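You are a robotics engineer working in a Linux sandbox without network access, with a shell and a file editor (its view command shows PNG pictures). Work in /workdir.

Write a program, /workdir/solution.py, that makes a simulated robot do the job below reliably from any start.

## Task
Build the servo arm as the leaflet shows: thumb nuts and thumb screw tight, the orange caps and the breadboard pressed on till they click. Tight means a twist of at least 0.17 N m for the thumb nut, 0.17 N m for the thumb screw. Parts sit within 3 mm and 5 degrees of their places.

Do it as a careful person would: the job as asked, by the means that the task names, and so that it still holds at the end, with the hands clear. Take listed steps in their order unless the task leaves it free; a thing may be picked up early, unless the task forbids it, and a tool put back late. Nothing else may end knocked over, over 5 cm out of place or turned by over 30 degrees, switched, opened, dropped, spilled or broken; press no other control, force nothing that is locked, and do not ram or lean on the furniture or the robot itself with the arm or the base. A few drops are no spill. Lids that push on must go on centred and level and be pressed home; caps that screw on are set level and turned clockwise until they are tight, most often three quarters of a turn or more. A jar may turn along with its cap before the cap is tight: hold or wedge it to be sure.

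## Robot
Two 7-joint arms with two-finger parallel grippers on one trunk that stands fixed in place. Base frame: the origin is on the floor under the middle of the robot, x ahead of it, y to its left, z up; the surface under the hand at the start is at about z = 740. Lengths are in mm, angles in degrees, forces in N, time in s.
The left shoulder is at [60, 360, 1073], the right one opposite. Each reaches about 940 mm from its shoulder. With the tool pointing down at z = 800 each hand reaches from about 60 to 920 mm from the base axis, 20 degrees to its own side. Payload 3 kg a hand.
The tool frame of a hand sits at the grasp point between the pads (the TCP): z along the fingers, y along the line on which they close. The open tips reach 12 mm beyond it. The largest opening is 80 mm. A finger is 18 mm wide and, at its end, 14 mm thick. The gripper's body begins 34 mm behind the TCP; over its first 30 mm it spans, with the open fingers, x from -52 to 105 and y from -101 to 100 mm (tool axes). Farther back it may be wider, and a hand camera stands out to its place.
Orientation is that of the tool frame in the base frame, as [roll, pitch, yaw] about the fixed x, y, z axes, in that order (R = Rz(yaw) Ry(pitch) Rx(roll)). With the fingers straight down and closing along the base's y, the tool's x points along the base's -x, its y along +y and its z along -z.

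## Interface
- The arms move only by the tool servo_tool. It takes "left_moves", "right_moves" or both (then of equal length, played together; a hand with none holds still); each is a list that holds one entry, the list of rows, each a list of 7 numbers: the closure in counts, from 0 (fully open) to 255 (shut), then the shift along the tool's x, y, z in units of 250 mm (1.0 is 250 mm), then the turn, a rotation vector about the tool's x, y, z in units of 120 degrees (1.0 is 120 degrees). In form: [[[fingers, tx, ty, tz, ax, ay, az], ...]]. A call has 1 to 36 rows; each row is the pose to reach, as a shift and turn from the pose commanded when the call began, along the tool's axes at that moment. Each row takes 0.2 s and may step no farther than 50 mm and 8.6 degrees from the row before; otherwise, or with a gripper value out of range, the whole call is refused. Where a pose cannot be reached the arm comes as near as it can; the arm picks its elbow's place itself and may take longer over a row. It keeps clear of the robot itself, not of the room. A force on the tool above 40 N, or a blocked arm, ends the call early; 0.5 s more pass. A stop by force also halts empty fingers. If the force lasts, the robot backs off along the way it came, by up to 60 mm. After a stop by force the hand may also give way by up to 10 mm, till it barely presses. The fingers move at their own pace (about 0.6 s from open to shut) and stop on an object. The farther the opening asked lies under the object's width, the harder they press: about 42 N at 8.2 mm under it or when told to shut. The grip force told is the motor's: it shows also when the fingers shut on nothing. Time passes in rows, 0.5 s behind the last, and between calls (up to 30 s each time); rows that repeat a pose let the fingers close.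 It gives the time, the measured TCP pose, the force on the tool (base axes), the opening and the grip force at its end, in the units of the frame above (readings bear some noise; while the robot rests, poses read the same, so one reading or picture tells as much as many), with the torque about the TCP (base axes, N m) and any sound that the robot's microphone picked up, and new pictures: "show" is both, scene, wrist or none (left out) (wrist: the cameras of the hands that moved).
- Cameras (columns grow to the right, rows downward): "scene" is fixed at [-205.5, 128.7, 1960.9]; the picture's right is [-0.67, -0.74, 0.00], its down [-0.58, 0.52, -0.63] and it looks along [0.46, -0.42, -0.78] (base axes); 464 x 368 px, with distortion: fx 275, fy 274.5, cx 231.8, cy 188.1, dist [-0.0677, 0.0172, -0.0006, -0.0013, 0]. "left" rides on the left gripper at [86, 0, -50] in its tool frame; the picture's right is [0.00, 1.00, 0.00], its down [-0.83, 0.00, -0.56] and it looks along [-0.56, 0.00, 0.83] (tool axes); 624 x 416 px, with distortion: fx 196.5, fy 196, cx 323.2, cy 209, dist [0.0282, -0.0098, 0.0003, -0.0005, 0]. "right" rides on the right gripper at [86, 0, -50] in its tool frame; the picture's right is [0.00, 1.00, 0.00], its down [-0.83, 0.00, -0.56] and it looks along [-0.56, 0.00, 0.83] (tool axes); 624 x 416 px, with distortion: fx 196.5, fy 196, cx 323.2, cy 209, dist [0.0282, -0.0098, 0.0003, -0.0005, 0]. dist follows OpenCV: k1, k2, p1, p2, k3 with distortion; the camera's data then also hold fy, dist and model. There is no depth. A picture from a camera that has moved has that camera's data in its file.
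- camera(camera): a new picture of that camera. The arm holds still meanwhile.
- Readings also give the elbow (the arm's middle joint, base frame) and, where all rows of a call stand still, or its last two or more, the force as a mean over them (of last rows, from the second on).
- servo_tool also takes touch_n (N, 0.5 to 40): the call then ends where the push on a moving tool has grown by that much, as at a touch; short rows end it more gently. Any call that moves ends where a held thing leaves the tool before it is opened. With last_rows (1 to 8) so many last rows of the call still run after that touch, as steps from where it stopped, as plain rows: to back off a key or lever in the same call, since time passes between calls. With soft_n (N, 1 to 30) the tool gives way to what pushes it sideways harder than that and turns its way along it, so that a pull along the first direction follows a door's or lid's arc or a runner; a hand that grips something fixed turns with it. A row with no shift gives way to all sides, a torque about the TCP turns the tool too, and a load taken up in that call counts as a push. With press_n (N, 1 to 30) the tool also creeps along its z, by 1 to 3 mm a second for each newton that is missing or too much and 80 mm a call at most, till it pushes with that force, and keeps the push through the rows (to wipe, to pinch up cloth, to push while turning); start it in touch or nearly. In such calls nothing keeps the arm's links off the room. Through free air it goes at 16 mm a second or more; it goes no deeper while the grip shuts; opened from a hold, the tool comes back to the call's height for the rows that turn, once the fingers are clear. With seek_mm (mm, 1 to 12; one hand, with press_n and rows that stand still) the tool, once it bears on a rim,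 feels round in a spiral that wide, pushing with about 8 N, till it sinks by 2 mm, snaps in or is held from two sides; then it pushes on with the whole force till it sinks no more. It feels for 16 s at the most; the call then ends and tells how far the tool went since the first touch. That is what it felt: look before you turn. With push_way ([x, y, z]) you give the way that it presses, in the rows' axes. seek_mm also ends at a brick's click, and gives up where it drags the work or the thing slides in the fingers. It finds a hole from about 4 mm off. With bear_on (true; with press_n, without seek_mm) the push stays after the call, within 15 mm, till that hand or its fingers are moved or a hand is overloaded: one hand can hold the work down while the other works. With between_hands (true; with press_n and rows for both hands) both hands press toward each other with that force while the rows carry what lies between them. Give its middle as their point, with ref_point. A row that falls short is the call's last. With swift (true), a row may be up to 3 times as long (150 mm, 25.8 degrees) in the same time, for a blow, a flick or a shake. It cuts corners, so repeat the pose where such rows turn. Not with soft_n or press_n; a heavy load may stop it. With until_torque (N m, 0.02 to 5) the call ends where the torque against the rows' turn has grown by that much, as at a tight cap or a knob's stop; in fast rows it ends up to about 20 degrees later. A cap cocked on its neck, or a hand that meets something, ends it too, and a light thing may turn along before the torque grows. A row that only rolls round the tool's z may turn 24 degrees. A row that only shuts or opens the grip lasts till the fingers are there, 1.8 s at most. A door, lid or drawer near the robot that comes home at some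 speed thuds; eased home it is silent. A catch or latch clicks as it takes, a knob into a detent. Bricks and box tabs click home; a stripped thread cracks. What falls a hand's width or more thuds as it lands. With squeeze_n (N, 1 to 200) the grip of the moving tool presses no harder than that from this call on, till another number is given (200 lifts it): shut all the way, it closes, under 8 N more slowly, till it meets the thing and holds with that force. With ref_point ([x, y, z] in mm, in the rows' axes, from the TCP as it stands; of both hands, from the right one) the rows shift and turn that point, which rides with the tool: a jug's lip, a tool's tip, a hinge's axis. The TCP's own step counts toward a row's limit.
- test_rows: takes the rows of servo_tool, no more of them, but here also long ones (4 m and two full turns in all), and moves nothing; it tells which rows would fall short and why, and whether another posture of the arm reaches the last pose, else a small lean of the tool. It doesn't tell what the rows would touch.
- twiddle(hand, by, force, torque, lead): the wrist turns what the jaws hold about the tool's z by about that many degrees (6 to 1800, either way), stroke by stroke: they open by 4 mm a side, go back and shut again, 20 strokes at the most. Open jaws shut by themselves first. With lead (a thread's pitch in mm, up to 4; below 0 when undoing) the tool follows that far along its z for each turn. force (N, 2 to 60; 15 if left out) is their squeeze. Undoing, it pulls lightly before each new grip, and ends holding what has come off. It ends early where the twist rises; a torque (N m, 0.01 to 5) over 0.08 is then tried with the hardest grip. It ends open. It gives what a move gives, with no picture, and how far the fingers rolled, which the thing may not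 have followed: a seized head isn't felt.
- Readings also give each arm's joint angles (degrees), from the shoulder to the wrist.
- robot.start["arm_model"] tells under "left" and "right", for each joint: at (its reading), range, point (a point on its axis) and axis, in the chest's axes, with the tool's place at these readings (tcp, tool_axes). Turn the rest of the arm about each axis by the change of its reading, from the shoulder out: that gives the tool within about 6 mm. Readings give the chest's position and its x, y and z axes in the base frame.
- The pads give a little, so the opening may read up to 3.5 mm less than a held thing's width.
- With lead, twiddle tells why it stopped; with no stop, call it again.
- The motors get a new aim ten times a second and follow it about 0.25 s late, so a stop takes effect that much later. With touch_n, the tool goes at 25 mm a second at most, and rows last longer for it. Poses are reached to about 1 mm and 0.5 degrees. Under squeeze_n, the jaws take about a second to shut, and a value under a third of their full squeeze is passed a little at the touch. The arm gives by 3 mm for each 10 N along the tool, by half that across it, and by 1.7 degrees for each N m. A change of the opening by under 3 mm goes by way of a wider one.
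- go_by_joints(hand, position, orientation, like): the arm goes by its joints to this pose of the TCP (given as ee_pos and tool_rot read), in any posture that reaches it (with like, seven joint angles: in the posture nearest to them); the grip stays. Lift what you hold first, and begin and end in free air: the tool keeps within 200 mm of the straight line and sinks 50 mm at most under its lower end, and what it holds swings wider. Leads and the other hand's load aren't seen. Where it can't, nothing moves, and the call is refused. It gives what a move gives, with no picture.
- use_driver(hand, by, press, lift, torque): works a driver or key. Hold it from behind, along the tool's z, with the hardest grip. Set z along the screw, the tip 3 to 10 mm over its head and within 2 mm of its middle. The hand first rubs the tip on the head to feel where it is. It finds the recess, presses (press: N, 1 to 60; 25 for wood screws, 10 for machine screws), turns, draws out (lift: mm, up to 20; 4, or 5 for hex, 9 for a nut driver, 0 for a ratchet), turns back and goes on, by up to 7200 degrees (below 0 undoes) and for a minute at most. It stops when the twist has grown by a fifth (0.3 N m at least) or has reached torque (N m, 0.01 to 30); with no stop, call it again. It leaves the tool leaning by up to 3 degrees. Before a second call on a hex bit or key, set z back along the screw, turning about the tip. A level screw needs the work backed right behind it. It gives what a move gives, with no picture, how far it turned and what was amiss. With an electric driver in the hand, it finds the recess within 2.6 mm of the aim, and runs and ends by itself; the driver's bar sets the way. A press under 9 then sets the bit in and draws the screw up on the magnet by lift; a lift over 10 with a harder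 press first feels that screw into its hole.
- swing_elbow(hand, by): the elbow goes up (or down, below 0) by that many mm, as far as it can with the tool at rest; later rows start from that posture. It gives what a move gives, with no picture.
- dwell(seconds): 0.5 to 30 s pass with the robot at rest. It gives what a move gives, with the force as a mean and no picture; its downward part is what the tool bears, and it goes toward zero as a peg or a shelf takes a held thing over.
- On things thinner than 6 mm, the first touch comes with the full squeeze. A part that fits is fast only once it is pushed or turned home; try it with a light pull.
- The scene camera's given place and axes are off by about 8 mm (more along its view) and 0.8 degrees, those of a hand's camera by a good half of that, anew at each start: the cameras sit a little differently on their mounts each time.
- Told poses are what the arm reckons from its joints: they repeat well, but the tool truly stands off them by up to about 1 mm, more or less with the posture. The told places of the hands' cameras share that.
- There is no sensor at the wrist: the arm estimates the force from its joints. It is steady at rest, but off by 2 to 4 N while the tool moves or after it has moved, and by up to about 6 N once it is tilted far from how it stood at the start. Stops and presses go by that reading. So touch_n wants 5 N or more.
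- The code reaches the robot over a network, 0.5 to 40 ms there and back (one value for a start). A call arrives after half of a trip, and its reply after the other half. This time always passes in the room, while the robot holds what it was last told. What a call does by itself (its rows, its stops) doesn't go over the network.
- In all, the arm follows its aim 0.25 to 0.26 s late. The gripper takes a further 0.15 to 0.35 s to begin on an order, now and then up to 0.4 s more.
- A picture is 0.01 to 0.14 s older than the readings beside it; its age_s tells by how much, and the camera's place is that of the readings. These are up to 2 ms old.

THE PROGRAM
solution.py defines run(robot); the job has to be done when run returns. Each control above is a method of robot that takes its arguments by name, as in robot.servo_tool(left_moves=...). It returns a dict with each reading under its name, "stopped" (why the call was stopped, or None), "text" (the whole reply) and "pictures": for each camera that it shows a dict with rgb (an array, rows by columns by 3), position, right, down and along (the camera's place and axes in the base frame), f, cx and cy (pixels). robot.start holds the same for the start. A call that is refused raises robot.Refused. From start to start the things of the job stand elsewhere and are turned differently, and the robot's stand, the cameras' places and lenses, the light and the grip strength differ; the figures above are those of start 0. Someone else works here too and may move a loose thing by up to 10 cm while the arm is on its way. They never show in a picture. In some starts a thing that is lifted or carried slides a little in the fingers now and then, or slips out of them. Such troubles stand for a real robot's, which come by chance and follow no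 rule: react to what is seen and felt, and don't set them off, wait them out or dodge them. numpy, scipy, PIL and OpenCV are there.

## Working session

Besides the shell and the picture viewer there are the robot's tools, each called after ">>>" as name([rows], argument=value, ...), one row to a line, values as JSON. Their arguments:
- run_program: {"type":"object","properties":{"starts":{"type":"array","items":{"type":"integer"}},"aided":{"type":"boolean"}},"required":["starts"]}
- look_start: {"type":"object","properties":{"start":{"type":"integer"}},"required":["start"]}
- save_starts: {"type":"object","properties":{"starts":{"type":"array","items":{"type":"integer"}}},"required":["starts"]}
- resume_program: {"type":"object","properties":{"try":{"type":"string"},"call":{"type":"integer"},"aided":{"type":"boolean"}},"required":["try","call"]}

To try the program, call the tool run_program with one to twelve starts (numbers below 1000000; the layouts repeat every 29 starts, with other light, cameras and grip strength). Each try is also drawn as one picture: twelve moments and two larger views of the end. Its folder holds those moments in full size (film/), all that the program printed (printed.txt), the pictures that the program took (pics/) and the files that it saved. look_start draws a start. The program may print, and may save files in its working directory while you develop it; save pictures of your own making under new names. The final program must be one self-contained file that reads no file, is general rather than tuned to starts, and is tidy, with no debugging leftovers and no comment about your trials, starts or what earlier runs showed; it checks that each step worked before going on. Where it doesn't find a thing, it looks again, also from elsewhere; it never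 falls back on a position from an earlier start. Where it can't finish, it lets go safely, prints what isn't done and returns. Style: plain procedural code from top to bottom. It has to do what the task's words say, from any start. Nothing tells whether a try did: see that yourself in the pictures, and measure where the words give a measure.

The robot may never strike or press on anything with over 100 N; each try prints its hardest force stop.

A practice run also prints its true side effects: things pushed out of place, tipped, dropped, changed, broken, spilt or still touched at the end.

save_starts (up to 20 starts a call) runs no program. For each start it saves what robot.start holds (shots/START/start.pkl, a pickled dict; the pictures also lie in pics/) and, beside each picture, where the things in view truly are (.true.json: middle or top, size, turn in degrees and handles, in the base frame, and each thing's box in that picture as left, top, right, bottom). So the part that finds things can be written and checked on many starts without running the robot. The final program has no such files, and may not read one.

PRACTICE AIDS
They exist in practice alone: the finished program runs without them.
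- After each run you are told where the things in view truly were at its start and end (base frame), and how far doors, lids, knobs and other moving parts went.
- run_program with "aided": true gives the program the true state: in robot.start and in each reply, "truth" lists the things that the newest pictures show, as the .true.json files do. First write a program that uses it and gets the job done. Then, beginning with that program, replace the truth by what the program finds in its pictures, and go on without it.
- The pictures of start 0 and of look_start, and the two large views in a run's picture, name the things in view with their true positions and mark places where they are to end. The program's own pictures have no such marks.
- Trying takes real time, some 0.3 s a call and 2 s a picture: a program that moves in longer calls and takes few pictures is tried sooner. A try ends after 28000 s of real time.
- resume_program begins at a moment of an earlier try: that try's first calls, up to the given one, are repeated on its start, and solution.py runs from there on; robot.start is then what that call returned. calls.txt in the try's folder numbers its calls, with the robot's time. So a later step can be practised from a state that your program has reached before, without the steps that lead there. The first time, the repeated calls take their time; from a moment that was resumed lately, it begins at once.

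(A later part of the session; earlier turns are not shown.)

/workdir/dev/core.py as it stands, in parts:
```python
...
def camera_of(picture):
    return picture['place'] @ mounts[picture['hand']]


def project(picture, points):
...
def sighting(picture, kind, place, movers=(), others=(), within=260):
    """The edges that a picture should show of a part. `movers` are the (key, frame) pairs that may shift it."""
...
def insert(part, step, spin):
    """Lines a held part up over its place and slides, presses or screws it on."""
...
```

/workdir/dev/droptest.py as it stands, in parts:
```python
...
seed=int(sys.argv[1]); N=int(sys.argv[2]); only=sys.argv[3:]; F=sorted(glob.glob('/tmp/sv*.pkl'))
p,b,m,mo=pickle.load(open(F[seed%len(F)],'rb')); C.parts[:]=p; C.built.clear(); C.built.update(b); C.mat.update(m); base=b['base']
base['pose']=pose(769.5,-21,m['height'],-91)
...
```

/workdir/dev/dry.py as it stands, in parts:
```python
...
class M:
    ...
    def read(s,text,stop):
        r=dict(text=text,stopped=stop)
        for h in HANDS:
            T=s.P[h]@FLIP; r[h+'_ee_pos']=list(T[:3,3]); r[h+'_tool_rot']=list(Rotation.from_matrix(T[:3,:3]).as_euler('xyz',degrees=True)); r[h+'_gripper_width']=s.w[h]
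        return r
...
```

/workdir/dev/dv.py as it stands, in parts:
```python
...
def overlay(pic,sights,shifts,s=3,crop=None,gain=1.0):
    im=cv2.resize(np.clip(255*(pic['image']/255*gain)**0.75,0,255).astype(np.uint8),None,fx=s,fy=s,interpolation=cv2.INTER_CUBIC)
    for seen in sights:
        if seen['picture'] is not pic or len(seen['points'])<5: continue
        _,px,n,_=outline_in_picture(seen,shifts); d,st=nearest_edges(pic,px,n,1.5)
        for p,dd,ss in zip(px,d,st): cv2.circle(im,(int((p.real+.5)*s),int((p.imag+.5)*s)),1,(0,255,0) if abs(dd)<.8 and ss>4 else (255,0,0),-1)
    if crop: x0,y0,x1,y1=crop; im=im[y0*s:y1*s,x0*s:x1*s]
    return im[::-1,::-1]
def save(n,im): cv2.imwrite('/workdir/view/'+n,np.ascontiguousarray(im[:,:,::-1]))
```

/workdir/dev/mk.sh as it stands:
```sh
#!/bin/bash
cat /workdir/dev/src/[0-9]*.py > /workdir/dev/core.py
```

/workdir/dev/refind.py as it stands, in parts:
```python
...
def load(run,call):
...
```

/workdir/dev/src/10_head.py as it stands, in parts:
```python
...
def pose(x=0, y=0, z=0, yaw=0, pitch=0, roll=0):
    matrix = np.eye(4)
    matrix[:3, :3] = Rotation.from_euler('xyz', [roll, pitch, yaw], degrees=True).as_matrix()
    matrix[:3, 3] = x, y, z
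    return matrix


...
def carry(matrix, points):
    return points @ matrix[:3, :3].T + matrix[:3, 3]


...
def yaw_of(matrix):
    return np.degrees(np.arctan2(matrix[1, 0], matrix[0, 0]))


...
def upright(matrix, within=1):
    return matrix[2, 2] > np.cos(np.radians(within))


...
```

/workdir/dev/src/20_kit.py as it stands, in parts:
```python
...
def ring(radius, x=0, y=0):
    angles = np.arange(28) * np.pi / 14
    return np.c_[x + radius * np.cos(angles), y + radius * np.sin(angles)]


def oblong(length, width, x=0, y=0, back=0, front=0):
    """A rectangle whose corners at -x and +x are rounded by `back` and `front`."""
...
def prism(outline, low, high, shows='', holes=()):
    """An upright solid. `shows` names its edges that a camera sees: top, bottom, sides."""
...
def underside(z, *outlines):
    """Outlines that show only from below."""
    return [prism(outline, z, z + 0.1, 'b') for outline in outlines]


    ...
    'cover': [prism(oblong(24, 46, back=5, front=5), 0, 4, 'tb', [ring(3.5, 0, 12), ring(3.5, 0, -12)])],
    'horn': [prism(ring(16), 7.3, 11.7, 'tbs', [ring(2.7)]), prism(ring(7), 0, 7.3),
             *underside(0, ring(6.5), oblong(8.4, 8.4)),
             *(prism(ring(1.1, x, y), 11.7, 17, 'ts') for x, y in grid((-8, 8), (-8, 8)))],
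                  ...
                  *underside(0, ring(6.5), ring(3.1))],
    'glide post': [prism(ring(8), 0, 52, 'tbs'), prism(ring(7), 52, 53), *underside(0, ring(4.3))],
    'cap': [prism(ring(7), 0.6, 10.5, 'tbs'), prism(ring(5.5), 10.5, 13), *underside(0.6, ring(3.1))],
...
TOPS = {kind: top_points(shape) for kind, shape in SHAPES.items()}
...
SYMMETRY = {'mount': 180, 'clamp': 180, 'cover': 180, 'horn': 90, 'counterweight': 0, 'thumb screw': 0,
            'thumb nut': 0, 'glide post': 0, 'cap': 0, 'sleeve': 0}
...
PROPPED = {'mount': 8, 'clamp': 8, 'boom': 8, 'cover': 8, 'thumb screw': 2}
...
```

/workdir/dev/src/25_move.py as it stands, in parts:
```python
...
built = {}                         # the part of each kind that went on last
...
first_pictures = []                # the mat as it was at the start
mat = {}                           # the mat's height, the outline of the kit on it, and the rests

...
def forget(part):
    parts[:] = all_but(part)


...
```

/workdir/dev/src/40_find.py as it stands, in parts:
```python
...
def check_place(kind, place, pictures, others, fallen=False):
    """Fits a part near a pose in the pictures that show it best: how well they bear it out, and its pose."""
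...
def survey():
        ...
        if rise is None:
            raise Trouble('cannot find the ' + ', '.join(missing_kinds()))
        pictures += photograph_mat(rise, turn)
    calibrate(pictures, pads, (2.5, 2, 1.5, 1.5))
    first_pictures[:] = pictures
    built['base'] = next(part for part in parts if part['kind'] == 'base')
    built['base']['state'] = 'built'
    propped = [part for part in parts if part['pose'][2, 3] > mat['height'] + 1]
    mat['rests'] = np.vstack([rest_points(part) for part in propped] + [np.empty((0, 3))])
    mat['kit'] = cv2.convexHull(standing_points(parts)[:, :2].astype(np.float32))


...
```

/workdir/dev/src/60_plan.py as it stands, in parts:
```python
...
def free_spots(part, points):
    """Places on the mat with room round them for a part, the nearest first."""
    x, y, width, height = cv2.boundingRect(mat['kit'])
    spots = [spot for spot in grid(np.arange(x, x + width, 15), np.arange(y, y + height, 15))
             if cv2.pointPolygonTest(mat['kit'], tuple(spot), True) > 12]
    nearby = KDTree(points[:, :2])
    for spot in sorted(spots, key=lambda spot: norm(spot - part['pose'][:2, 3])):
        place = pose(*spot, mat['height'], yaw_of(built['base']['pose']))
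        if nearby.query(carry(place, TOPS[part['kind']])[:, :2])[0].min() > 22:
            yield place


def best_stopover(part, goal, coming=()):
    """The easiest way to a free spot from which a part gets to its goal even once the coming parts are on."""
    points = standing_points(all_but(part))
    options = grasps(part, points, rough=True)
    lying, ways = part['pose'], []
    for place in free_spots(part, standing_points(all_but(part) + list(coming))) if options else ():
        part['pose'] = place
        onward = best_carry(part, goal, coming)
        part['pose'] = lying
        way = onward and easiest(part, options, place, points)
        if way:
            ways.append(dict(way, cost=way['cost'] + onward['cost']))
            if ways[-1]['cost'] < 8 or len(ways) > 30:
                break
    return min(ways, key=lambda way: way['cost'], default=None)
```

View /workdir/view/m.png

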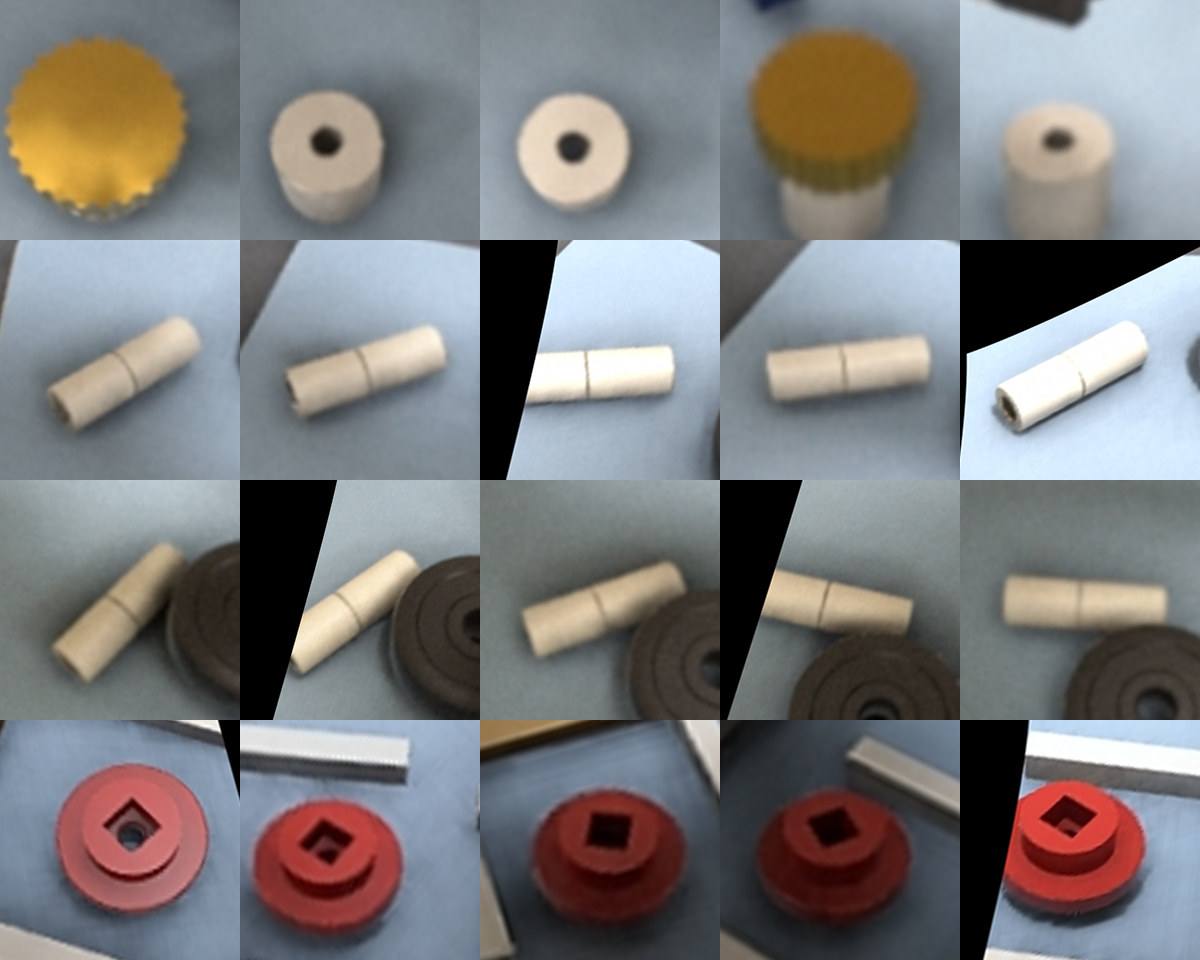

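```bash
cd /workdir; python3 - <<'E'
def sub(f,a,b,n=1):
    s=open(f).read(); assert s.count(a)>=1,(f,a); open(f,'w').write(s.replace(a,b) if n==0 else s.replace(a,b,n))
def between(f,a,b,new):
    s=open(f).read(); i=s.index(a); j=s.index(b,i) if b else len(s); open(f,'w').write(s[:i]+new+s[j:])
K='dev/src/20_kit.py'; M='dev/src/25_move.py'; F='dev/src/40_find.py'; P='dev/src/60_plan.py'
sub(K,"prism(ring(7), 0, 7.3),\n             *underside(0, ring(6.5), oblong(8.4, 8.4)),","prism(ring(9.6), 0, 7.3),\n             *underside(0, ring(9.1), oblong(8.6, 8.6)),")
sub(K,"[prism(ring(8), 0, 52, 'tbs'), prism(ring(7), 52, 53), *underside(0, ring(4.3))],","[prism(ring(8), 0, 24.2, 'tbs'), prism(ring(8), 24.2, 52, 'ts'), prism(ring(7), 52, 53),\n                   *underside(0, ring(4.3))],")
sub(F,"    mat['rests'] = np.vstack([rest","    mat['homes'] = [(part['kind'], part['pose']) for part in propped]\n    mat['rests'] = np.vstack([rest")
sub(M,"the mat's height, the outline of the kit on it, and the rests","its height, the outline of the kit, the rests, and what lay on them")
between(P,"    for spot in sorted(spots","\n\ndef best_stopover",'''    turns = [0] if upright(part['pose']) or SYMMETRY.get(part['kind'], 360) < 180 else [0, 90, 180, 270]
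    for spot, turn in itertools.product(sorted(spots, key=lambda spot: norm(spot - part['pose'][:2, 3])), turns):
        place = pose(*spot, mat['height'], yaw_of(built['base']['pose']) + turn)
        if nearby.query(carry(place, TOPS[part['kind']])[:, :2])[0].min() > 22:
            yield place
    yield from (home for kind, home in mat['homes'] if kind == part['kind'])
''')
sub(P,"the nearest first.","the nearest first, and last the rests that it came on.")
for f in ('dev/droptest.py','dev/plantest.py'): sub(f,"C.mat.update(m);","C.mat.update(m); C.mat['homes']=[(q['kind'],q['pose']) for q in p if q['kind'] in PROPPED];")
sub('dev/dry.py',"C.mat.update(m)","C.mat.update(m); C.mat['homes']=[(q['kind'],q['pose']) for q in p if q['kind'] in PROPPED]")
E
bash dev/mk.sh; cat > /tmp/t.py <<'E'
import sys,os; sys.path.insert(0,'/workdir/dev')
from messfind import *
for run,c in (('030_start17',(843.5,269,757)),('030_start25',(784.5,237.5,757))):
    P,T=load(run); P=P[:12]; [forget(p) for p in list(C.parts) if p['kind']=='glide post']; R=[]
    for yaw in range(0,360,12):
        m,q=check_place('glide post',pose(*c,yaw,90)@pose(z=-26.5),P,C.parts,True); R.append((round(m,2),round(np.degrees(np.arctan2(q[1,2],q[0,2]))),q[:3,3].round().tolist()))
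    print(run,sorted(R)[::-1][:5])
E
(python3 /tmp/t.py; python3 dev/messfind.py 030_start12 12 horn) & (python3 dev/refind.py 031_start28 513; timeout 300 python3 dev/droptest.py 1 8 boom 'pan s' ); wait
```

```text
030_start17 [(np.float64(0.61), -53, [829.0, 290.0, 756.0]), (np.float64(0.61), -53, [829.0, 290.0, 755.0]), (np.float64(0.6), 126, [859.0, 248.0, 758.0]), (np.float64(0.59), 127, [859.0, 248.0, 758.0]), (np.float64(0.47), 131, [860.0, 249.0, 758.0])]
030_start25 [(np.float64(0.63), 114, [796.0, 214.0, 757.0]), (np.float64(0.6), -66, [774.0, 261.0, 755.0]), (np.float64(0.54), 114, [796.0, 214.0, 757.0]), (np.float64(0.37), -47, [768.0, 260.0, 757.0]), (np.float64(0.33), 134, [800.0, 223.0, 759.0])]
031_start28 513 ['horn'] ['horn0.66@[680, -79, 758]y152t180'] [] 75s
horn [ 715. -116.] 0.65@[760, -114, 766]y-102t179 truth [760.0, -114.0, 766.0] t180 68s
pan servo . . s8 X0(710,118,10,t90) . s12 s60t100 s11 3s
boom s9 X0(749,-63,56,t28) s11 . s16 X0(747,-76,31,t90) s5t14 s23 4s
3 of 16
```

```bash
cd /workdir; python3 - <<'E'
def sub(f,a,b,n=1):
    s=open(f).read(); assert s.count(a)>=1,(f,a); open(f,'w').write(s.replace(a,b) if n==0 else s.replace(a,b,n))
sub('dev/src/20_kit.py',"[prism(ring(8), 0, 24.2, 'tbs'), prism(ring(8), 24.2, 52, 'ts'), prism(ring(7), 52, 53),\n                   *underside(0, ring(4.3))],","[prism(ring(8), 0, 23.5, 'tbs'), prism(ring(8), 23.5, 24.9), prism(ring(8), 24.9, 52, 'tbs'),\n                   prism(ring(7), 52, 53), *underside(0, ring(4.3))],")
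E
bash dev/mk.sh; cat >> /tmp/t.py <<'E'
    best=[]
    for yaw in (R and [sorted(R)[-1][1]+d for d in (0,180)]):
        m,q=check_place('glide post',pose(*c,yaw,90)@pose(z=-26.5),P,C.parts,True)
        pic=min(P,key=lambda p:norm(camera_of(p)[:3,3]-c)); s=sighting(pic,'glide post',q); px=project(pic,np.array([c]))[0]; x,y=int(px.real),int(px.imag)
        best.append(cv2.resize(overlay(pic,[s],{},6,(max(0,x-50),max(0,y-50),x+50,y+50)).copy(),(450,450)))
    OUT=globals().get('OUT',[])+[np.hstack(best)]
save('m.png',np.vstack(OUT))
E
python3 /tmp/t.py
```

```text
030_start17 [(np.float64(0.61), -52, [828.0, 290.0, 756.0]), (np.float64(0.6), -53, [829.0, 290.0, 756.0]), (np.float64(0.53), 127, [859.0, 248.0, 758.0]), (np.float64(0.53), 126, [859.0, 248.0, 758.0]), (np.float64(0.46), -57, [830.0, 290.0, 756.0])]
030_start25 [(np.float64(0.61), -65, [774.0, 261.0, 756.0]), (np.float64(0.59), -66, [774.0, 261.0, 756.0]), (np.float64(0.54), 115, [796.0, 214.0, 757.0]), (np.float64(0.5), -68, [774.0, 261.0, 757.0]), (np.float64(0.45), -58, [773.0, 261.0, 755.0])]
```

View /workdir/view/m.png

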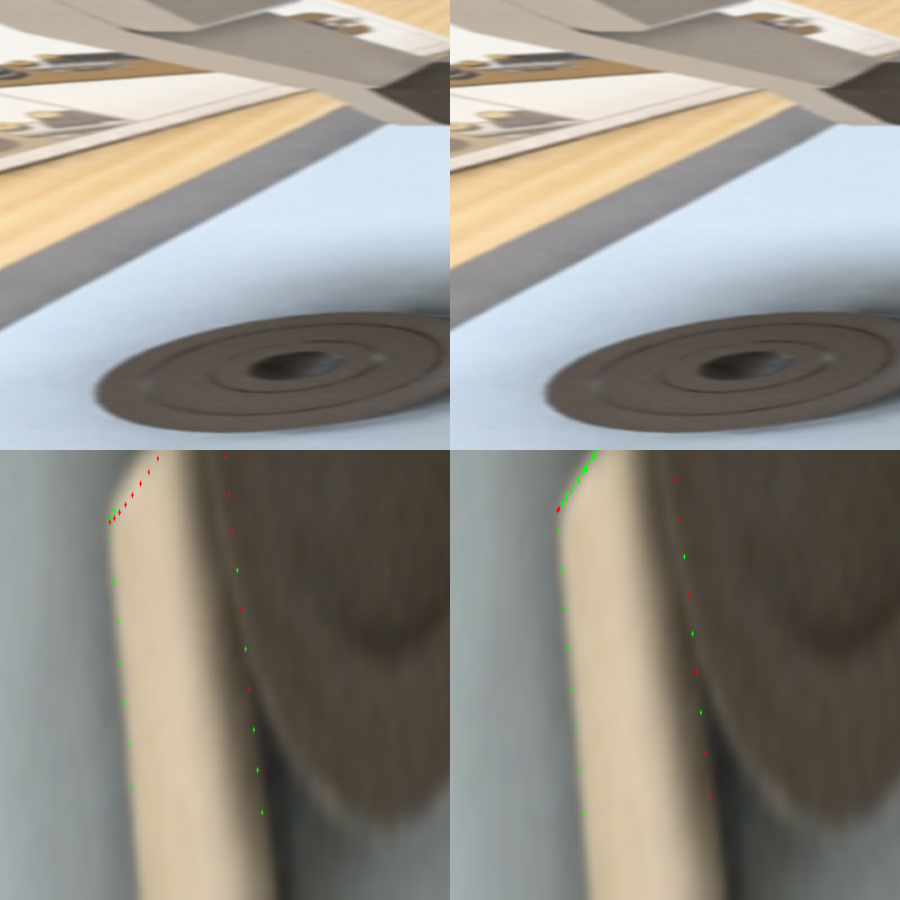

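```bash
cd /workdir; ls dev dev/src; wc -l dev/src/* dev/core.py; bash dev/mk.sh; awk 'length>120' dev/core.py | wc -l; cat dev/go.sh; cat dev/hs.py
```

```text
dev:
__pycache__
ba.py
cal.py
ckpt
core.py
crops.py
droptest.py
dry.py
dv.py
fake.py
g6.py
geo.py
gfit.pkl
gfit.py
gmodels.py
go.sh
hs.py
ins.py
mess.py
messfind.py
messview.py
mk.sh
mv.py
nuts.py
ov.py
plantest.py
pull.py
refind.py
regress.py
relook.py
sm.py
src
src_029
src_031
src_032
tr.py
v6.py

dev/src:
10_head.py
20_kit.py
25_move.py
30_see.py
40_find.py
50_look.py
60_plan.py
70_work.py
80_run.py
    80 dev/src/10_head.py
   235 dev/src/20_kit.py
   148 dev/src/25_move.py
   171 dev/src/30_see.py
   282 dev/src/40_find.py
    89 dev/src/50_look.py
   138 dev/src/60_plan.py
   302 dev/src/70_work.py
    22 dev/src/80_run.py
  1467 dev/core.py
  2934 total
0
#!/bin/bash
# go.sh [RUN CALL [KEND]] : write a dev stub
bash /workdir/dev/mk.sh
if [ -z "$1" ]; then B="begin(robot); steps(-2,20)"; else B="steps(begin(robot,('$1',$2))['k'],${3:-20})"; fi
cat > /workdir/solution.py <<EOT
import sys
sys.path.insert(0,'/workdir/dev')
from hs import *
def run(robot):
    $B
EOT
"""dev harness: logging, overlays, checkpoints"""
import sys,os,time,glob; sys.path.insert(0,'/workdir/dev')
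from dv import *
LAST=[0]; LOG=None; NCALL=[0]; NLOOK=[0]; TRUTH={}; VERB=[1]
def log(*a):
    print(*a,file=LOG,flush=True)
def f1(v): return '['+' '.join(f'{x:.1f}' for x in v)+']'
def f2(v): return '['+' '.join(f'{x:.2f}' for x in v)+']'
class Wrap:
    def __init__(s,r): s.r=r; s.start=r.start; s.Refused=r.Refused
    def __getattr__(s,n):
        f=getattr(s.r,n)
        def g(**k):
            NCALL[0]+=1; r=f(**k); LAST[0]=r
            for t in r.get('truth') or []: TRUTH.setdefault(t['name'],[]).append(t)
            extra=[l for l in r['text'].split('\n') if not l.startswith(('time','left_','right_','chest','truth')) and 'joints allow a turn' not in l]
            if extra and n!='camera': log('    !',NCALL[0],n,' | '.join(extra).replace('the force on the tool changed by as much as was asked; the commanded pose now lies on the row\'s line, as far along as the tool got','TOUCH')[:500])
            return r
        return g
_servo=C.servo
def servo(hand,places,**o):
    t0=time.time(); ld=held_by(hand)
    try: ok=_servo(hand,places,**o)
    except C.Dropped: log('  DROPPED',ld['kind'],NCALL[0],'hand at',f1(hand_pose(hand)[:3,3]),'rows',len(places),'to',f1(places[-1][:3,3]),'t',C.reading['time']); raise
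    r=C.reading; e=hand_pose(hand)[:3,3]-places[-1][:3,3]; a=as_vector(inv(places[-1])@hand_pose(hand))[3:]
    if 'show' not in o: log(f"  {NCALL[0]} {sys._getframe(2).f_code.co_name[:9]:9s} {hand[0]} n{len(places)} {f1(places[-1][:3,3])} y{yaw_of(places[-1]):.0f} e{f1(e)} {norm(a):.1f} F{f1(r[hand+'_ft_force'])} Tz{r[hand+'_torque'][2]:.2f} w{r[hand+'_gripper_width']}/{r[hand+'_finger_force']} t{r['time']:.0f} {time.time()-t0:.1f}s",o or '')
    return ok
C.servo=servo
_look=C.look
def look(hand,*sub,**k):
    b=C.built['base']; old={id(p):(p['grip'].copy() if p['state']=='held' else p['pose'].copy()) for p in C.parts}; mh=C.mat['height']
    pre=pickle.dumps((C.parts,C.built,C.mat,C.mounts,[[id(q) for q in C.parts].index(id(p)) for p in sub])); t0=time.time()
    pic=_look(hand,*sub,**k); NLOOK[0]+=1; o=[]
    for p in C.parts:
        if p.get('seen') is None: continue
        if p['state']=='held': o.append(f"HELD {p['kind']} {p['seen']:.2f} d{f1(as_vector(p['grip'])[:3]-as_vector(old[id(p)])[:3])} r{f1(as_vector(p['grip']@inv(old[id(p)]))[3:])}")
        elif any(p is q for q in sub): o.append(f"SUB {p['kind']} {p['seen']:.2f} d{f1(as_vector(inv(old[id(p)])@p['pose'])[[0,1,5]])}")
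        elif p['state']=='built': o.append(f"{p['kind'][:5]}:{p['seen']*100:.0f}")
        elif p['seen']<.4: o.append(f"?{p['kind'][:5]}:{p['seen']*100:.0f}")
    o+=truth_err([p for p in C.parts if p['state']=='held' or any(p is q for q in sub)])
    log(f"  LOOK {NCALL[0]} dz{C.mat['height']-mh:.2f} mat{C.mat['height']:.1f}",'; '.join(o),f'{time.time()-t0:.1f}s')
    os.makedirs('ov',exist_ok=True); pickle.dump((pre,LAST[0]['pictures'][hand],{k:v for k,v in C.reading.items() if k!='pictures'},hand,C.parts,pic['place']),open(f'ov/{NCALL[0]}.pkl','wb'))
    return pic
C.look=look
NAMES={'base':'arm base','mount':'servo mount','clamp':'servo clamp','cap':' cap','sleeve':'sleeve','horn':'horn','boom':'boom','cover':'cover'}
def truth_of(p,T=None):
    T=T if T is not None else (LAST[0].get('truth') or [])
    P=np.vstack([np.c_[q['outline'],np.full(len(q['outline']),z)] for q in SHAPES[p['kind']] for z in (q['low'],q['high'])]); c=carry(p['pose'],(P.min(0)+P.max(0))/2)
    c_=[t for t in T if NAMES.get(p['kind'],p['kind']) in t['name'] and 'centre' in t]
    if not c_: return None
    t=min(c_,key=lambda t:norm(c-t['centre'])); per=SYMMETRY.get(p['kind'],360)
    return t,c-t['centre'],(wrap(yaw_of(p['pose'])-t.get('yaw',0),min(per,180)) if per else 0)
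def truth_err(ps):
    o=[]
    for p in ps:
        r=truth_of(p)
        if r: o.append(f"T-{p['kind'][:5]}{f1(r[1])}{r[2]:.0f}"+(f" tilt{r[0]['tilt']}" if r[0].get('tilt') else ''))
    return o
def key(r): return f"{r['time']:.0f}_{r['left_ee_pos'][0]:.0f}_{r['right_ee_pos'][0]:.0f}"
def ckpt(tag,**extra):
    d=os.path.basename(os.getcwd())
    pickle.dump((tag,NCALL[0],C.parts,C.built,C.mat,(C.mounts,),C.closure,extra),open(f'/workdir/dev/ckpt/{d}_{NCALL[0]}.pkl','wb'))
    log(f'=== {tag} call {NCALL[0]} t {C.reading["time"]:.0f} real {time.time()-T0[0]:.0f}')
T0=[0]
def begin(robot,resume=None):
    global LOG
    LOG=open('log.txt','w'); C.machine=Wrap(robot); C.reading=robot.start; T0[0]=time.time()
    if resume:
        tag,NCALL[0],p,b,m,mo,cl,extra=pickle.load(open(f'/workdir/dev/ckpt/{resume[0]}_{resume[1]}.pkl','rb'))
        C.parts[:]=p; C.built.update(b); C.mat.update(m); C.mounts.update(mo[0]); C.closure.update(cl); return extra
def rel():
    b=C.built['base']['pose']; log('  REL base',f1(b[:3,3]),f'{yaw_of(b):.1f}','; '.join(f"{p['kind'][:6]} {f1(as_vector(inv(b)@p['pose'])[[0,1,2,5]])}" for p in C.parts if p['state']=='built' and p['kind']!='base'))
def grab(k):
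    step=STEPS[k]; host=C.built[step['host']]
    options = [(best_carry(part, seat(step, host)), part) for part in parts if part['kind'] == step['kind'] and part['state'] == 'loose']
    (_,hand,grip,goal),part=min(options,key=lambda o:o[0][0] if o[0] else np.inf); spin = yaw_of(goal) - yaw_of(seat(step, host))
    assert C.pick(part,hand,grip)
    def aim(h): return raised(seat(step, host) @ pose(0,0, 0, spin) @ inv(part['grip']), h)
    slide=step['slide']; C.travel(hand,aim(slide+30)); C.look(hand,C.built['base'],part); C.move(hand,aim(slide+8),step=8); C.look(hand,C.built['base'],part); C.settle(hand,aim(slide+2))
    return part,hand,aim,slide
def st(tag,hand,aim):
    r=C.reading; log(tag,NCALL[0],f2(as_vector(inv(aim(0))@hand_pose(hand))),'F',r[hand+'_ft_force'],'T',r[hand+'_torque'],'w',r[hand+'_gripper_width'],r[hand+'_finger_force'],'t',r['time'],f'real {time.time()-T0[0]:.0f}')

def alltruth():
    log('  TRUTH',' | '.join(f"{t['name'][-12:]} {t.get('centre')} y{t.get('yaw',0):.0f} t{t.get('tilt')}" for t in (v[-1] for v in TRUTH.values())))
_search=C.search_mat
def search_mat(kind):
    log('  SEARCH',kind,NCALL[0],'missing',missing_kinds()); ckpt('presearch',k=K[0]); old={id(p):p['pose'].copy() for p in C.parts}
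    try: _search(kind)
    finally:
        log('  FOUND',[(p['kind'],f1(p['pose'][:3,3]),round(yaw_of(p['pose'])),truth_err([p])) for p in C.parts if id(p) not in old],'missing',missing_kinds()); alltruth()
C.search_mat=search_mat
K=[0]
def steps(k0,k1,skip=()):
    import traceback
    try:
        if k0<-1: C.survey(); ckpt('survey',k=-1); log('  SURVEY',' '.join(truth_err(C.parts)))
        if k0<0: C.bring_base_near(); ckpt('base',k=0)
        for k in range(max(k0,0),k1):
            if k in skip: continue
            K[0]=k; C.carry_out(STEPS[k]); ckpt(STEPS[k]['kind'],k=k+1); rel()
        if k1==20: C.true_up(); rel()
        for h in HANDS: C.park(h)
        alltruth()
        log('DONE')
    except Exception: log('FAILED',traceback.format_exc()); print(traceback.format_exc())

INJ={}
_move=C.move
def move(hand,target,*a,**k):
    ld=held_by(hand); s=hand_pose(hand)
    if ld and K[0] in INJ and ld['kind']==STEPS[K[0]]['kind'] and sys._getframe(1).f_code.co_name=='travel' and norm(target[:2,3]-s[:2,3])>40:
        f=INJ.pop(K[0]); mid=pose(*(s[:3,3]*(1-f)+target[:3,3]*f),yaw_of(s)+f*(wrist_turn(hand,target)-wrist_turn(hand,s)+wrap(yaw_of(target)-yaw_of(s)-wrist_turn(hand,target)+wrist_turn(hand,s))))@pose(yaw=-yaw_of(s))@nudge(np.r_[0,0,0,as_vector(s)[3:]])
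        _move(hand,mid,*a,**k); log('  INJECT',ld['kind'],f1(mid[:3,3]))
        C.closure[hand]=counts(ld['opening']); _move(hand,hand_pose(hand)@pose(2,0,0),rest=2); C.closure[hand]=255; _move(hand,hand_pose(hand),rest=4)
    return _move(hand,target,*a,**k)
C.move=move
def inject(plan):
    s=int(os.getcwd().split('start')[-1]); INJ.update(plan.get(s,{}))
```

```bash
cd /workdir; timeout 500 python3 dev/dry.py 2>&1 | tail -15
```

```text
true_up right [ 768.73 -168.5   885.99] 89.99833078593316 72.54278049996753
true_up right [ 771.23 -168.5   885.99] 89.99833078593318 70.1302207307292
true_up right [ 768.73 -168.5   885.99] 89.99833078593319 72.54279004659588
The servo arm is built.
495 calls
```

```bash
cd /workdir/dev/src; cat 10_head.py 20_kit.py
```

```text
"""Builds the servo arm from the kit on the mat, in the order of its leaflet.

Lengths are in mm and angles in degrees; a pose is a 4 x 4 matrix. A part's frame lies in the
middle of its underside, with x along its length. A hand's frame is its tool frame turned over:
z points away from the finger tips, y is the line on which they close, the camera is on the -x side.
Pixels are complex numbers (column + 1j * row). Parts are found and measured by fitting the edges
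of their models to the pictures of the hand cameras.
"""
import contextlib
import itertools
import re

import cv2
import numpy as np
from numpy.linalg import inv, norm
from scipy.spatial import KDTree
from scipy.spatial.transform import Rotation


class Trouble(Exception):
    """The job cannot go on."""


class Dropped(Exception):
    """A part has left the fingers."""


# ------------------------------------------------------------------ poses

def pose(x=0, y=0, z=0, yaw=0, pitch=0, roll=0):
    matrix = np.eye(4)
    matrix[:3, :3] = Rotation.from_euler('xyz', [roll, pitch, yaw], degrees=True).as_matrix()
    matrix[:3, 3] = x, y, z
    return matrix


def nudge(vector):
    """The pose given by a shift and a rotation vector."""
    matrix = pose(*vector[:3])
    matrix[:3, :3] = Rotation.from_rotvec(vector[3:], degrees=True).as_matrix()
    return matrix


def as_vector(matrix):
    return np.r_[matrix[:3, 3], Rotation.from_matrix(matrix[:3, :3]).as_rotvec(degrees=True)]


def carry(matrix, points):
    return points @ matrix[:3, :3].T + matrix[:3, 3]


def raised(matrix, by):
    return pose(z=by) @ matrix


def yaw_of(matrix):
    return np.degrees(np.arctan2(matrix[1, 0], matrix[0, 0]))


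def pitch_of(matrix):
    """How far a frame is turned about its own y from standing as upright as it can."""
    return np.degrees(np.arctan2(-matrix[2, 0], matrix[2, 2]))


def upright(matrix, within=1):
    return matrix[2, 2] > np.cos(np.radians(within))


def wrap(angle, period=360):
    return (angle + period / 2) % period - period / 2


def grid(*axes):
    return np.array(list(itertools.product(*axes)), float)


def span(half, step):
    count = int(round(half / step))
    return np.arange(-count, count + 1) * step


# ------------------------------------------------------------------ the kit

def ring(radius, x=0, y=0):
    angles = np.arange(28) * np.pi / 14
    return np.c_[x + radius * np.cos(angles), y + radius * np.sin(angles)]


def oblong(length, width, x=0, y=0, back=0, front=0):
    """A rectangle whose corners at -x and +x are rounded by `back` and `front`."""
    corners = []
    for k, (sx, sy, radius) in enumerate(((1, 1, front), (-1, 1, back), (-1, -1, back), (1, -1, front))):
        angles = np.radians(90 * k + np.linspace(0, 90, 7 if radius else 1))
        corners.append(np.c_[x + sx * (length / 2 - radius) + radius * np.cos(angles),
                             y + sy * (width / 2 - radius) + radius * np.sin(angles)])
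    return np.vstack(corners)


def gear(teeth, root, tip, x, y, phase=0):
    corners = []
    for k, (radius, side) in itertools.product(range(teeth), ((root, -1), (tip, -0.6), (tip, 0.6), (root, 1))):
        angle = np.radians(phase + k * 360 / teeth) + side / radius
        corners.append((x + radius * np.cos(angle), y + radius * np.sin(angle)))
    return np.array(corners)


def prism(outline, low, high, shows='', holes=()):
    """An upright solid. `shows` names its edges that a camera sees: top, bottom, sides."""
    outline = np.array(outline, float)
    hull = cv2.convexHull(outline.astype(np.float32))[:, 0].astype(float)
    normals = (np.roll(hull, -1, 0) - hull)[:, ::-1] * [1, -1]
    normals /= norm(normals, axis=1, keepdims=True)
    faces = np.vstack([np.c_[normals, np.zeros(len(hull)), -(normals * hull).sum(1)],
                       [0, 0, 1, -high], [0, 0, -1, low]])
    return dict(outline=outline, low=low, high=high, shows=shows, holes=holes, faces=faces)


def pin(radius, x, y, low, high):
    """A round pin with a chamfered tip."""
    return [prism(ring(radius, x, y), low, high - 1, 's'), prism(ring(radius - 1.05, x, y), high - 1, high, 't')]


def underside(z, *outlines):
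    """Outlines that show only from below."""
    return [prism(outline, z, z + 0.1, 'b') for outline in outlines]


def plate(thickness):
    return [prism(oblong(108, 36, back=5, front=5), 0, thickness, 'tb',
                  [ring(3.5, 42), ring(3.5, -42), oblong(41, 21)])]


def claw_finger(side):
    arm = [(-21.7, -7.65), (9.65, -10.8), (30.1, 3.95), (45.4, 7.3), (45.45, 11.85), (26.95, 11.95), (7.5, 0.4),
           (-21.7, 6.35)]
    tab = [(-17.5, -4.8), (1.7, -8.3), (1.7, 0.45), (-17.5, 4.25)]
    return [prism(gear(20, 10.76, 13.04, -34.4, 1.15 * side, -4.5 * side), 0, 6, 't', [ring(3.3, -34.4, 1.15 * side)]),
            prism((np.array(arm) * [1, side])[::side], 0, 6, 't'),
            prism((np.array(tab) * [1, side])[::side], 6, 14, 't')]


SHAPES = {
    'base': [prism(oblong(329.6, 103.9, back=6, front=40), 0, 8.85, 'tb'), *pin(5, -125, 0, 9, 58),
             *pin(3, -62, 0, 9, 53), *pin(3, 22, 0, 9, 53), prism(ring(4, 112), 9, 25, 's')],
    'boom': [prism(oblong(173.2, 43.9, back=7.5, front=3), 0, 5, 'tb',
                   [ring(2.6, -68.5), oblong(24, 13, 31, -6)]
                   + [ring(2.5, x - 68.5, y) for x, y in grid((-8, 8), (-8, 8))]
                   + [ring(1.55, x, y) for x, y in grid(np.arange(-40.5, 8, 16), (-14, 14))]),
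             prism(oblong(6, 42, 83.5), 5, 12.4, 'tbs'),
             prism(ring(4.65, 53.5, 12), 5, 12, 't'), *pin(3, 53.5, 12, 12, 30.5),
             prism(ring(4.65, 53.5, -12), 5, 12, 't'), *pin(3, 53.5, -12, 12, 30.5)],
    'clamp': plate(8),
    'mount': plate(5),
    'counterweight': [prism(ring(27.35), 1, 19.1, 'tbs'), prism(ring(26), 19.1, 20, '', [ring(6.4)])],
    'breadboard': [prism(oblong(46.9, 34.9), 9.1, 16.8, 'tbs'), prism(oblong(46.9, 34.9), 0, 9.1),
                   prism(oblong(19.5, 7, -7.7), 16.8, 19.8, 't'), prism(ring(3.3, 15, 9), 16.8, 29, 'ts')],
    'pan servo': [prism(oblong(39.5, 19.7), 0, 35.7, 'tbs'),
                  prism(oblong(54, 18), 26, 28.4, 't', [ring(1.9, x, y) for x, y in grid((-24, 24), (-5, 5))]),
                  prism(oblong(8, 8, 10), 36.7, 44, 'ts', [ring(2.1, 10)])],
    'right claw finger': claw_finger(1),
    'left claw finger': claw_finger(-1),
    'cover': [prism(oblong(24, 46, back=5, front=5), 0, 4, 'tb', [ring(3.5, 0, 12), ring(3.5, 0, -12)])],
    'horn': [prism(ring(16), 7.3, 11.7, 'tbs', [ring(2.7)]), prism(ring(9.6), 0, 7.3),
             *underside(0, ring(9.1), oblong(8.6, 8.6)),
             *(prism(ring(1.1, x, y), 11.7, 17, 'ts') for x, y in grid((-8, 8), (-8, 8)))],
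    'claw servo': [prism(oblong(22.5, 11.8), 0, 21.7, 'tbs'), prism(oblong(32, 11.4), 16.4, 18.4, 't'),
                   prism(gear(10, 4.5, 6.5, 5.5, 0), 22.7, 29.5, 't'), prism(ring(1.95, 5.5), 29.5, 30.3, 't')],
    'thumb screw': [prism(ring(12.3), 21, 31, 'tbs'), prism(ring(7), 16, 21), prism(ring(2), 0, 16),
                    *underside(16, ring(6.5)), *underside(0, ring(1.6))],
    'thumb nut': [prism(ring(12.25), 5, 14, 'tbs', [ring(3.1)]), prism(ring(7), 0, 5),
                  *underside(0, ring(6.5), ring(3.1))],
    'glide post': [prism(ring(8), 0, 23.5, 'tbs'), prism(ring(8), 23.5, 24.9), prism(ring(8), 24.9, 52, 'tbs'),
                   prism(ring(7), 52, 53), *underside(0, ring(4.3))],
    'cap': [prism(ring(7), 0.6, 10.5, 'tbs'), prism(ring(5.5), 10.5, 13), *underside(0.6, ring(3.1))],
    'sleeve': [prism(ring(7.8), 0.2, 23.85, 'tbs', [ring(3.4)])],
}


def walk(outline, step):
    """Evenly spaced points of an outline, and its direction there."""
    corners = np.vstack([outline, outline[:1]])
    sides = np.diff(corners, axis=0)
    run = np.r_[0, np.cumsum(norm(sides, axis=1))]
    count = max(8, int(run[-1] / step))
    at = (np.arange(count) + 0.5) * run[-1] / count
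    k = np.searchsorted(run, at) - 1
    ways = sides[k] / np.diff(run)[k, None]
    return corners[k] + ways * (at - run[k])[:, None], ways


def edge_table(shape):
    """Rows of point, direction, the normals of the two faces that meet there, and the prism's number."""
    rows = []
    for k, solid in enumerate(shape):
        low, high, shows = solid['low'], solid['high'], solid['shows']
        loops = [(hole, high, 1) for hole in solid['holes']]
        loops += [(solid['outline'], z, up) for letter, z, up in (('t', high, 1), ('b', low, -1)) if letter in shows]
        for outline, z, up in loops:
            for (x, y), (dx, dy) in zip(*walk(outline, 1.3)):
                rows.append([x, y, z, dx, dy, 0, dy, -dx, 0, 0, 0, up, k])
        if 's' in shows:
            sides = np.roll(solid['outline'], -1, 0) - solid['outline']
            for (x, y), (ax, ay), (bx, by) in zip(solid['outline'], np.roll(sides, 1, 0), sides):
                for z in np.arange(low + 0.9, high, 1.8):
                    rows.append([x, y, z, 0, 0, 1, ay, -ax, 0, by, -bx, 0, k])
    return np.array(rows)


def top_points(shape):
    """Points all over a shape's upper faces: what a hand from above could meet."""
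    points = []
    for solid in shape:
        inner = grid(span(170, 8), span(56, 8), [solid['high']])
        inside = (inner @ solid['faces'][:-2, :3].T + solid['faces'][:-2, 3]).max(1) < 0
        rim = walk(solid['outline'], 3)[0]
        points += [inner[inside], np.c_[rim, np.full(len(rim), solid['high'])]]
    return np.vstack(points)


def corner_points(shape):
    return np.vstack([np.insert(solid['outline'], 2, solid[end], 1) for solid in shape for end in ('low', 'high')])


def hand_shape(width):
    """What of a hand stands in its camera's view."""
    fingers = [prism(oblong(20, thick, 0, side * (width + thick) / 2), low, high)
               for side in (-1, 1) for thick, low, high in ((15, -10, 7), (28, 7, 34))]
    return fingers + [prism(oblong(48, 206), 31, 90)]


EDGES = {kind: edge_table(shape) for kind, shape in SHAPES.items()}
CORNERS = {kind: corner_points(shape) for kind, shape in SHAPES.items()}
TOPS = {kind: top_points(shape) for kind, shape in SHAPES.items()}

# The edges of an open finger's pad that stand out in its camera's view, in the hand's frame.
PAD_EDGES = np.array([[(8.8, 41, 5.9), (8.8, 48.4, 5.9)], [(8.8, 48.4, 6), (-8.8, 48.4, 6)],
                      [(-8.8, 49.4, 6), (-8.8, 49.4, -9)], [(-8.8, 49, -9.1), (-8.8, 41, -9.1)]])
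# Turns that leave a part as it was; 0 stands for any.
SYMMETRY = {'mount': 180, 'clamp': 180, 'cover': 180, 'horn': 90, 'counterweight': 0, 'thumb screw': 0,
            'thumb nut': 0, 'glide post': 0, 'cap': 0, 'sleeve': 0}
# Parts that come on rests or in a holder, and how far that lifts them.
PROPPED = {'mount': 8, 'clamp': 8, 'boom': 8, 'cover': 8, 'thumb screw': 2}

# Grasps, as x, y and height of the finger tips on the part, the hand's turn on it (None: any), and the width.
GRASPS = {
    'base': (22, 0, 25, None, 6),
    'counterweight': (0, 0, 9, None, 56),
    'sleeve': (0, 0, 10, None, 16),
    'glide post': (0, 0, 32, None, 16),
    'mount': (0, 0, 1.4, 0, 36),
    'pan servo': (0, 0, 27.2, 0, 19.7),
    'clamp': (0, 0, 2.6, 0, 36),
    'thumb nut': (0, 0, 5, None, 24.5),
    'horn': (0, 0, 4, None, 32),
    'boom': (-15, 0, -3, 0, 44),
    'thumb screw': (0, 0, 23, None, 24.6),
    'claw servo': (-7.5, 0, 17.4, 0, 11.8),
    'right claw finger': (-5, -2.7, 8.5, -10.7, 8.7),
    'left claw finger': (-5, 2.7, 8.5, 10.7, 8.7),
    'cover': (0, 0, 0.7, 0, 46),
    'cap': (0, 0, 6.3, None, 14),
    'breadboard': (0, 0, 5, 0, 35),
}
# More grasps, to get a part out of a tight corner or back on its feet.
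SPARE_GRASPS = {
    'counterweight': [(0, 0, 15, None, 56)],
    'sleeve': [(0, 0, z, None, 16) for z in (1, 18)],
    'glide post': [(0, 0, z, None, 16) for z in (5, 20, 45)],
    'mount': [(x, 0, 1.4, 0, 36) for x in (-48, -36, -24, 24, 36, 48)],
    'pan servo': [(x, 0, 31, 0, 19.7) for x in span(16, 16)] + [(0, 0, z, 90, 39.5) for z in (12, 30)]
    + [(10, 0, 39, turn, 8) for turn in (0, 90)],
    'clamp': [(x, 0, 4.5, 0, 36) for x in span(48, 12)],
    'thumb nut': [(0, 0, 10, None, 24.5)],
    'horn': [(0, 0, 8.7, None, 32)],
    'boom': [(x, 0, 1, 0, 44) for x in span(60, 12)],
    'thumb screw': [(0, 0, 27, None, 24.6)],
    'claw servo': [(0, 0, z, 90, 22.5) for z in (6, 19)] + [(5.5, 0, 24, None, 12.5)],
    'right claw finger': [(-34.4, 1.15, 2, None, 25.5)],
    'left claw finger': [(-34.4, -1.15, 2, None, 25.5)],
    'cover': [(x, 0, 1, 0, 46) for x in (-8, 8)] + [(0, y, 1, 90, 24) for y in span(16, 8)],
    'cap': [(0, 0, 2, None, 14)],
    'breadboard': [(x, 0, 12, 0, 35) for x in span(16, 16)] + [(0, y, 12, 90, 47) for y in span(10, 10)],
}
# The leaflet: each part, the part that guides it, its place on that one, and how far it slides down to get there.
STEPS = [dict(zip(('kind', 'host', 'place', 'slide'), row)) for row in (
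    ('counterweight', 'base', (-125, 0, 9), 49),
    ('counterweight', 'base', (-125, 0, 29), 29),
    ('sleeve', 'base', (-62, 0, 9), 44),
    ('sleeve', 'base', (22, 0, 9), 44),
    ('glide post', 'base', (112, 0, 9), 19),
    ('mount', 'base', (-20, 0, 33), 20),
    ('pan servo', 'mount', (0, 0, -21), 26),
    ('clamp', 'base', (-20, 0, 38), 15),
    ('thumb nut', 'base', (-62, 0, 46), 7),
    ('thumb nut', 'base', (22, 0, 46), 7),
    ('horn', 'clamp', (10, 0, 12.3), 5.7),
    ('boom', 'horn', (68.5, 0, 11.7), 5.3),
    ('thumb screw', 'boom', (-68.5, 0, -11), 16),
    ('claw servo', 'boom', (31, -6, -11.4), 16.4),
    ('right claw finger', 'boom', (87.9, -13.15, 12), 18.5),
    ('left claw finger', 'boom', (87.9, 13.15, 12), 18.5),
    ('cover', 'boom', (53.5, 0, 18), 12.5),
    ('cap', 'boom', (53.5, -12, 22), 8.5),
    ('cap', 'boom', (53.5, 12, 22), 8.5),
    ('breadboard', 'base', (-125, 0, 49), 9),
)]

# Threaded parts: how far above its place each meets its thread, and the thread's pitch.
THREAD = {'thumb nut': 6, 'thumb screw': 4.5}
PITCH = {'thumb nut': 1, 'thumb screw': 0.7}
PRESSED = ('cap', 'breadboard')
# Where to try, in a part's own frame, when it bears on an edge.
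PECKS = ((0, 0), (1.3, 0), (-1.3, 0), (0, 1.3), (0, -1.3), (1.1, 1.1), (-1.1, -1.1), (1.1, -1.1), (-1.1, 1.1))
# Parts that can swing once they are on: the pivot, and how far they are likely to go.
SWINGS = {'boom': (-68.5, 0, 0.7), 'right claw finger': (-34.4, 1.15, 3), 'left claw finger': (-34.4, -1.15, 3)}
```

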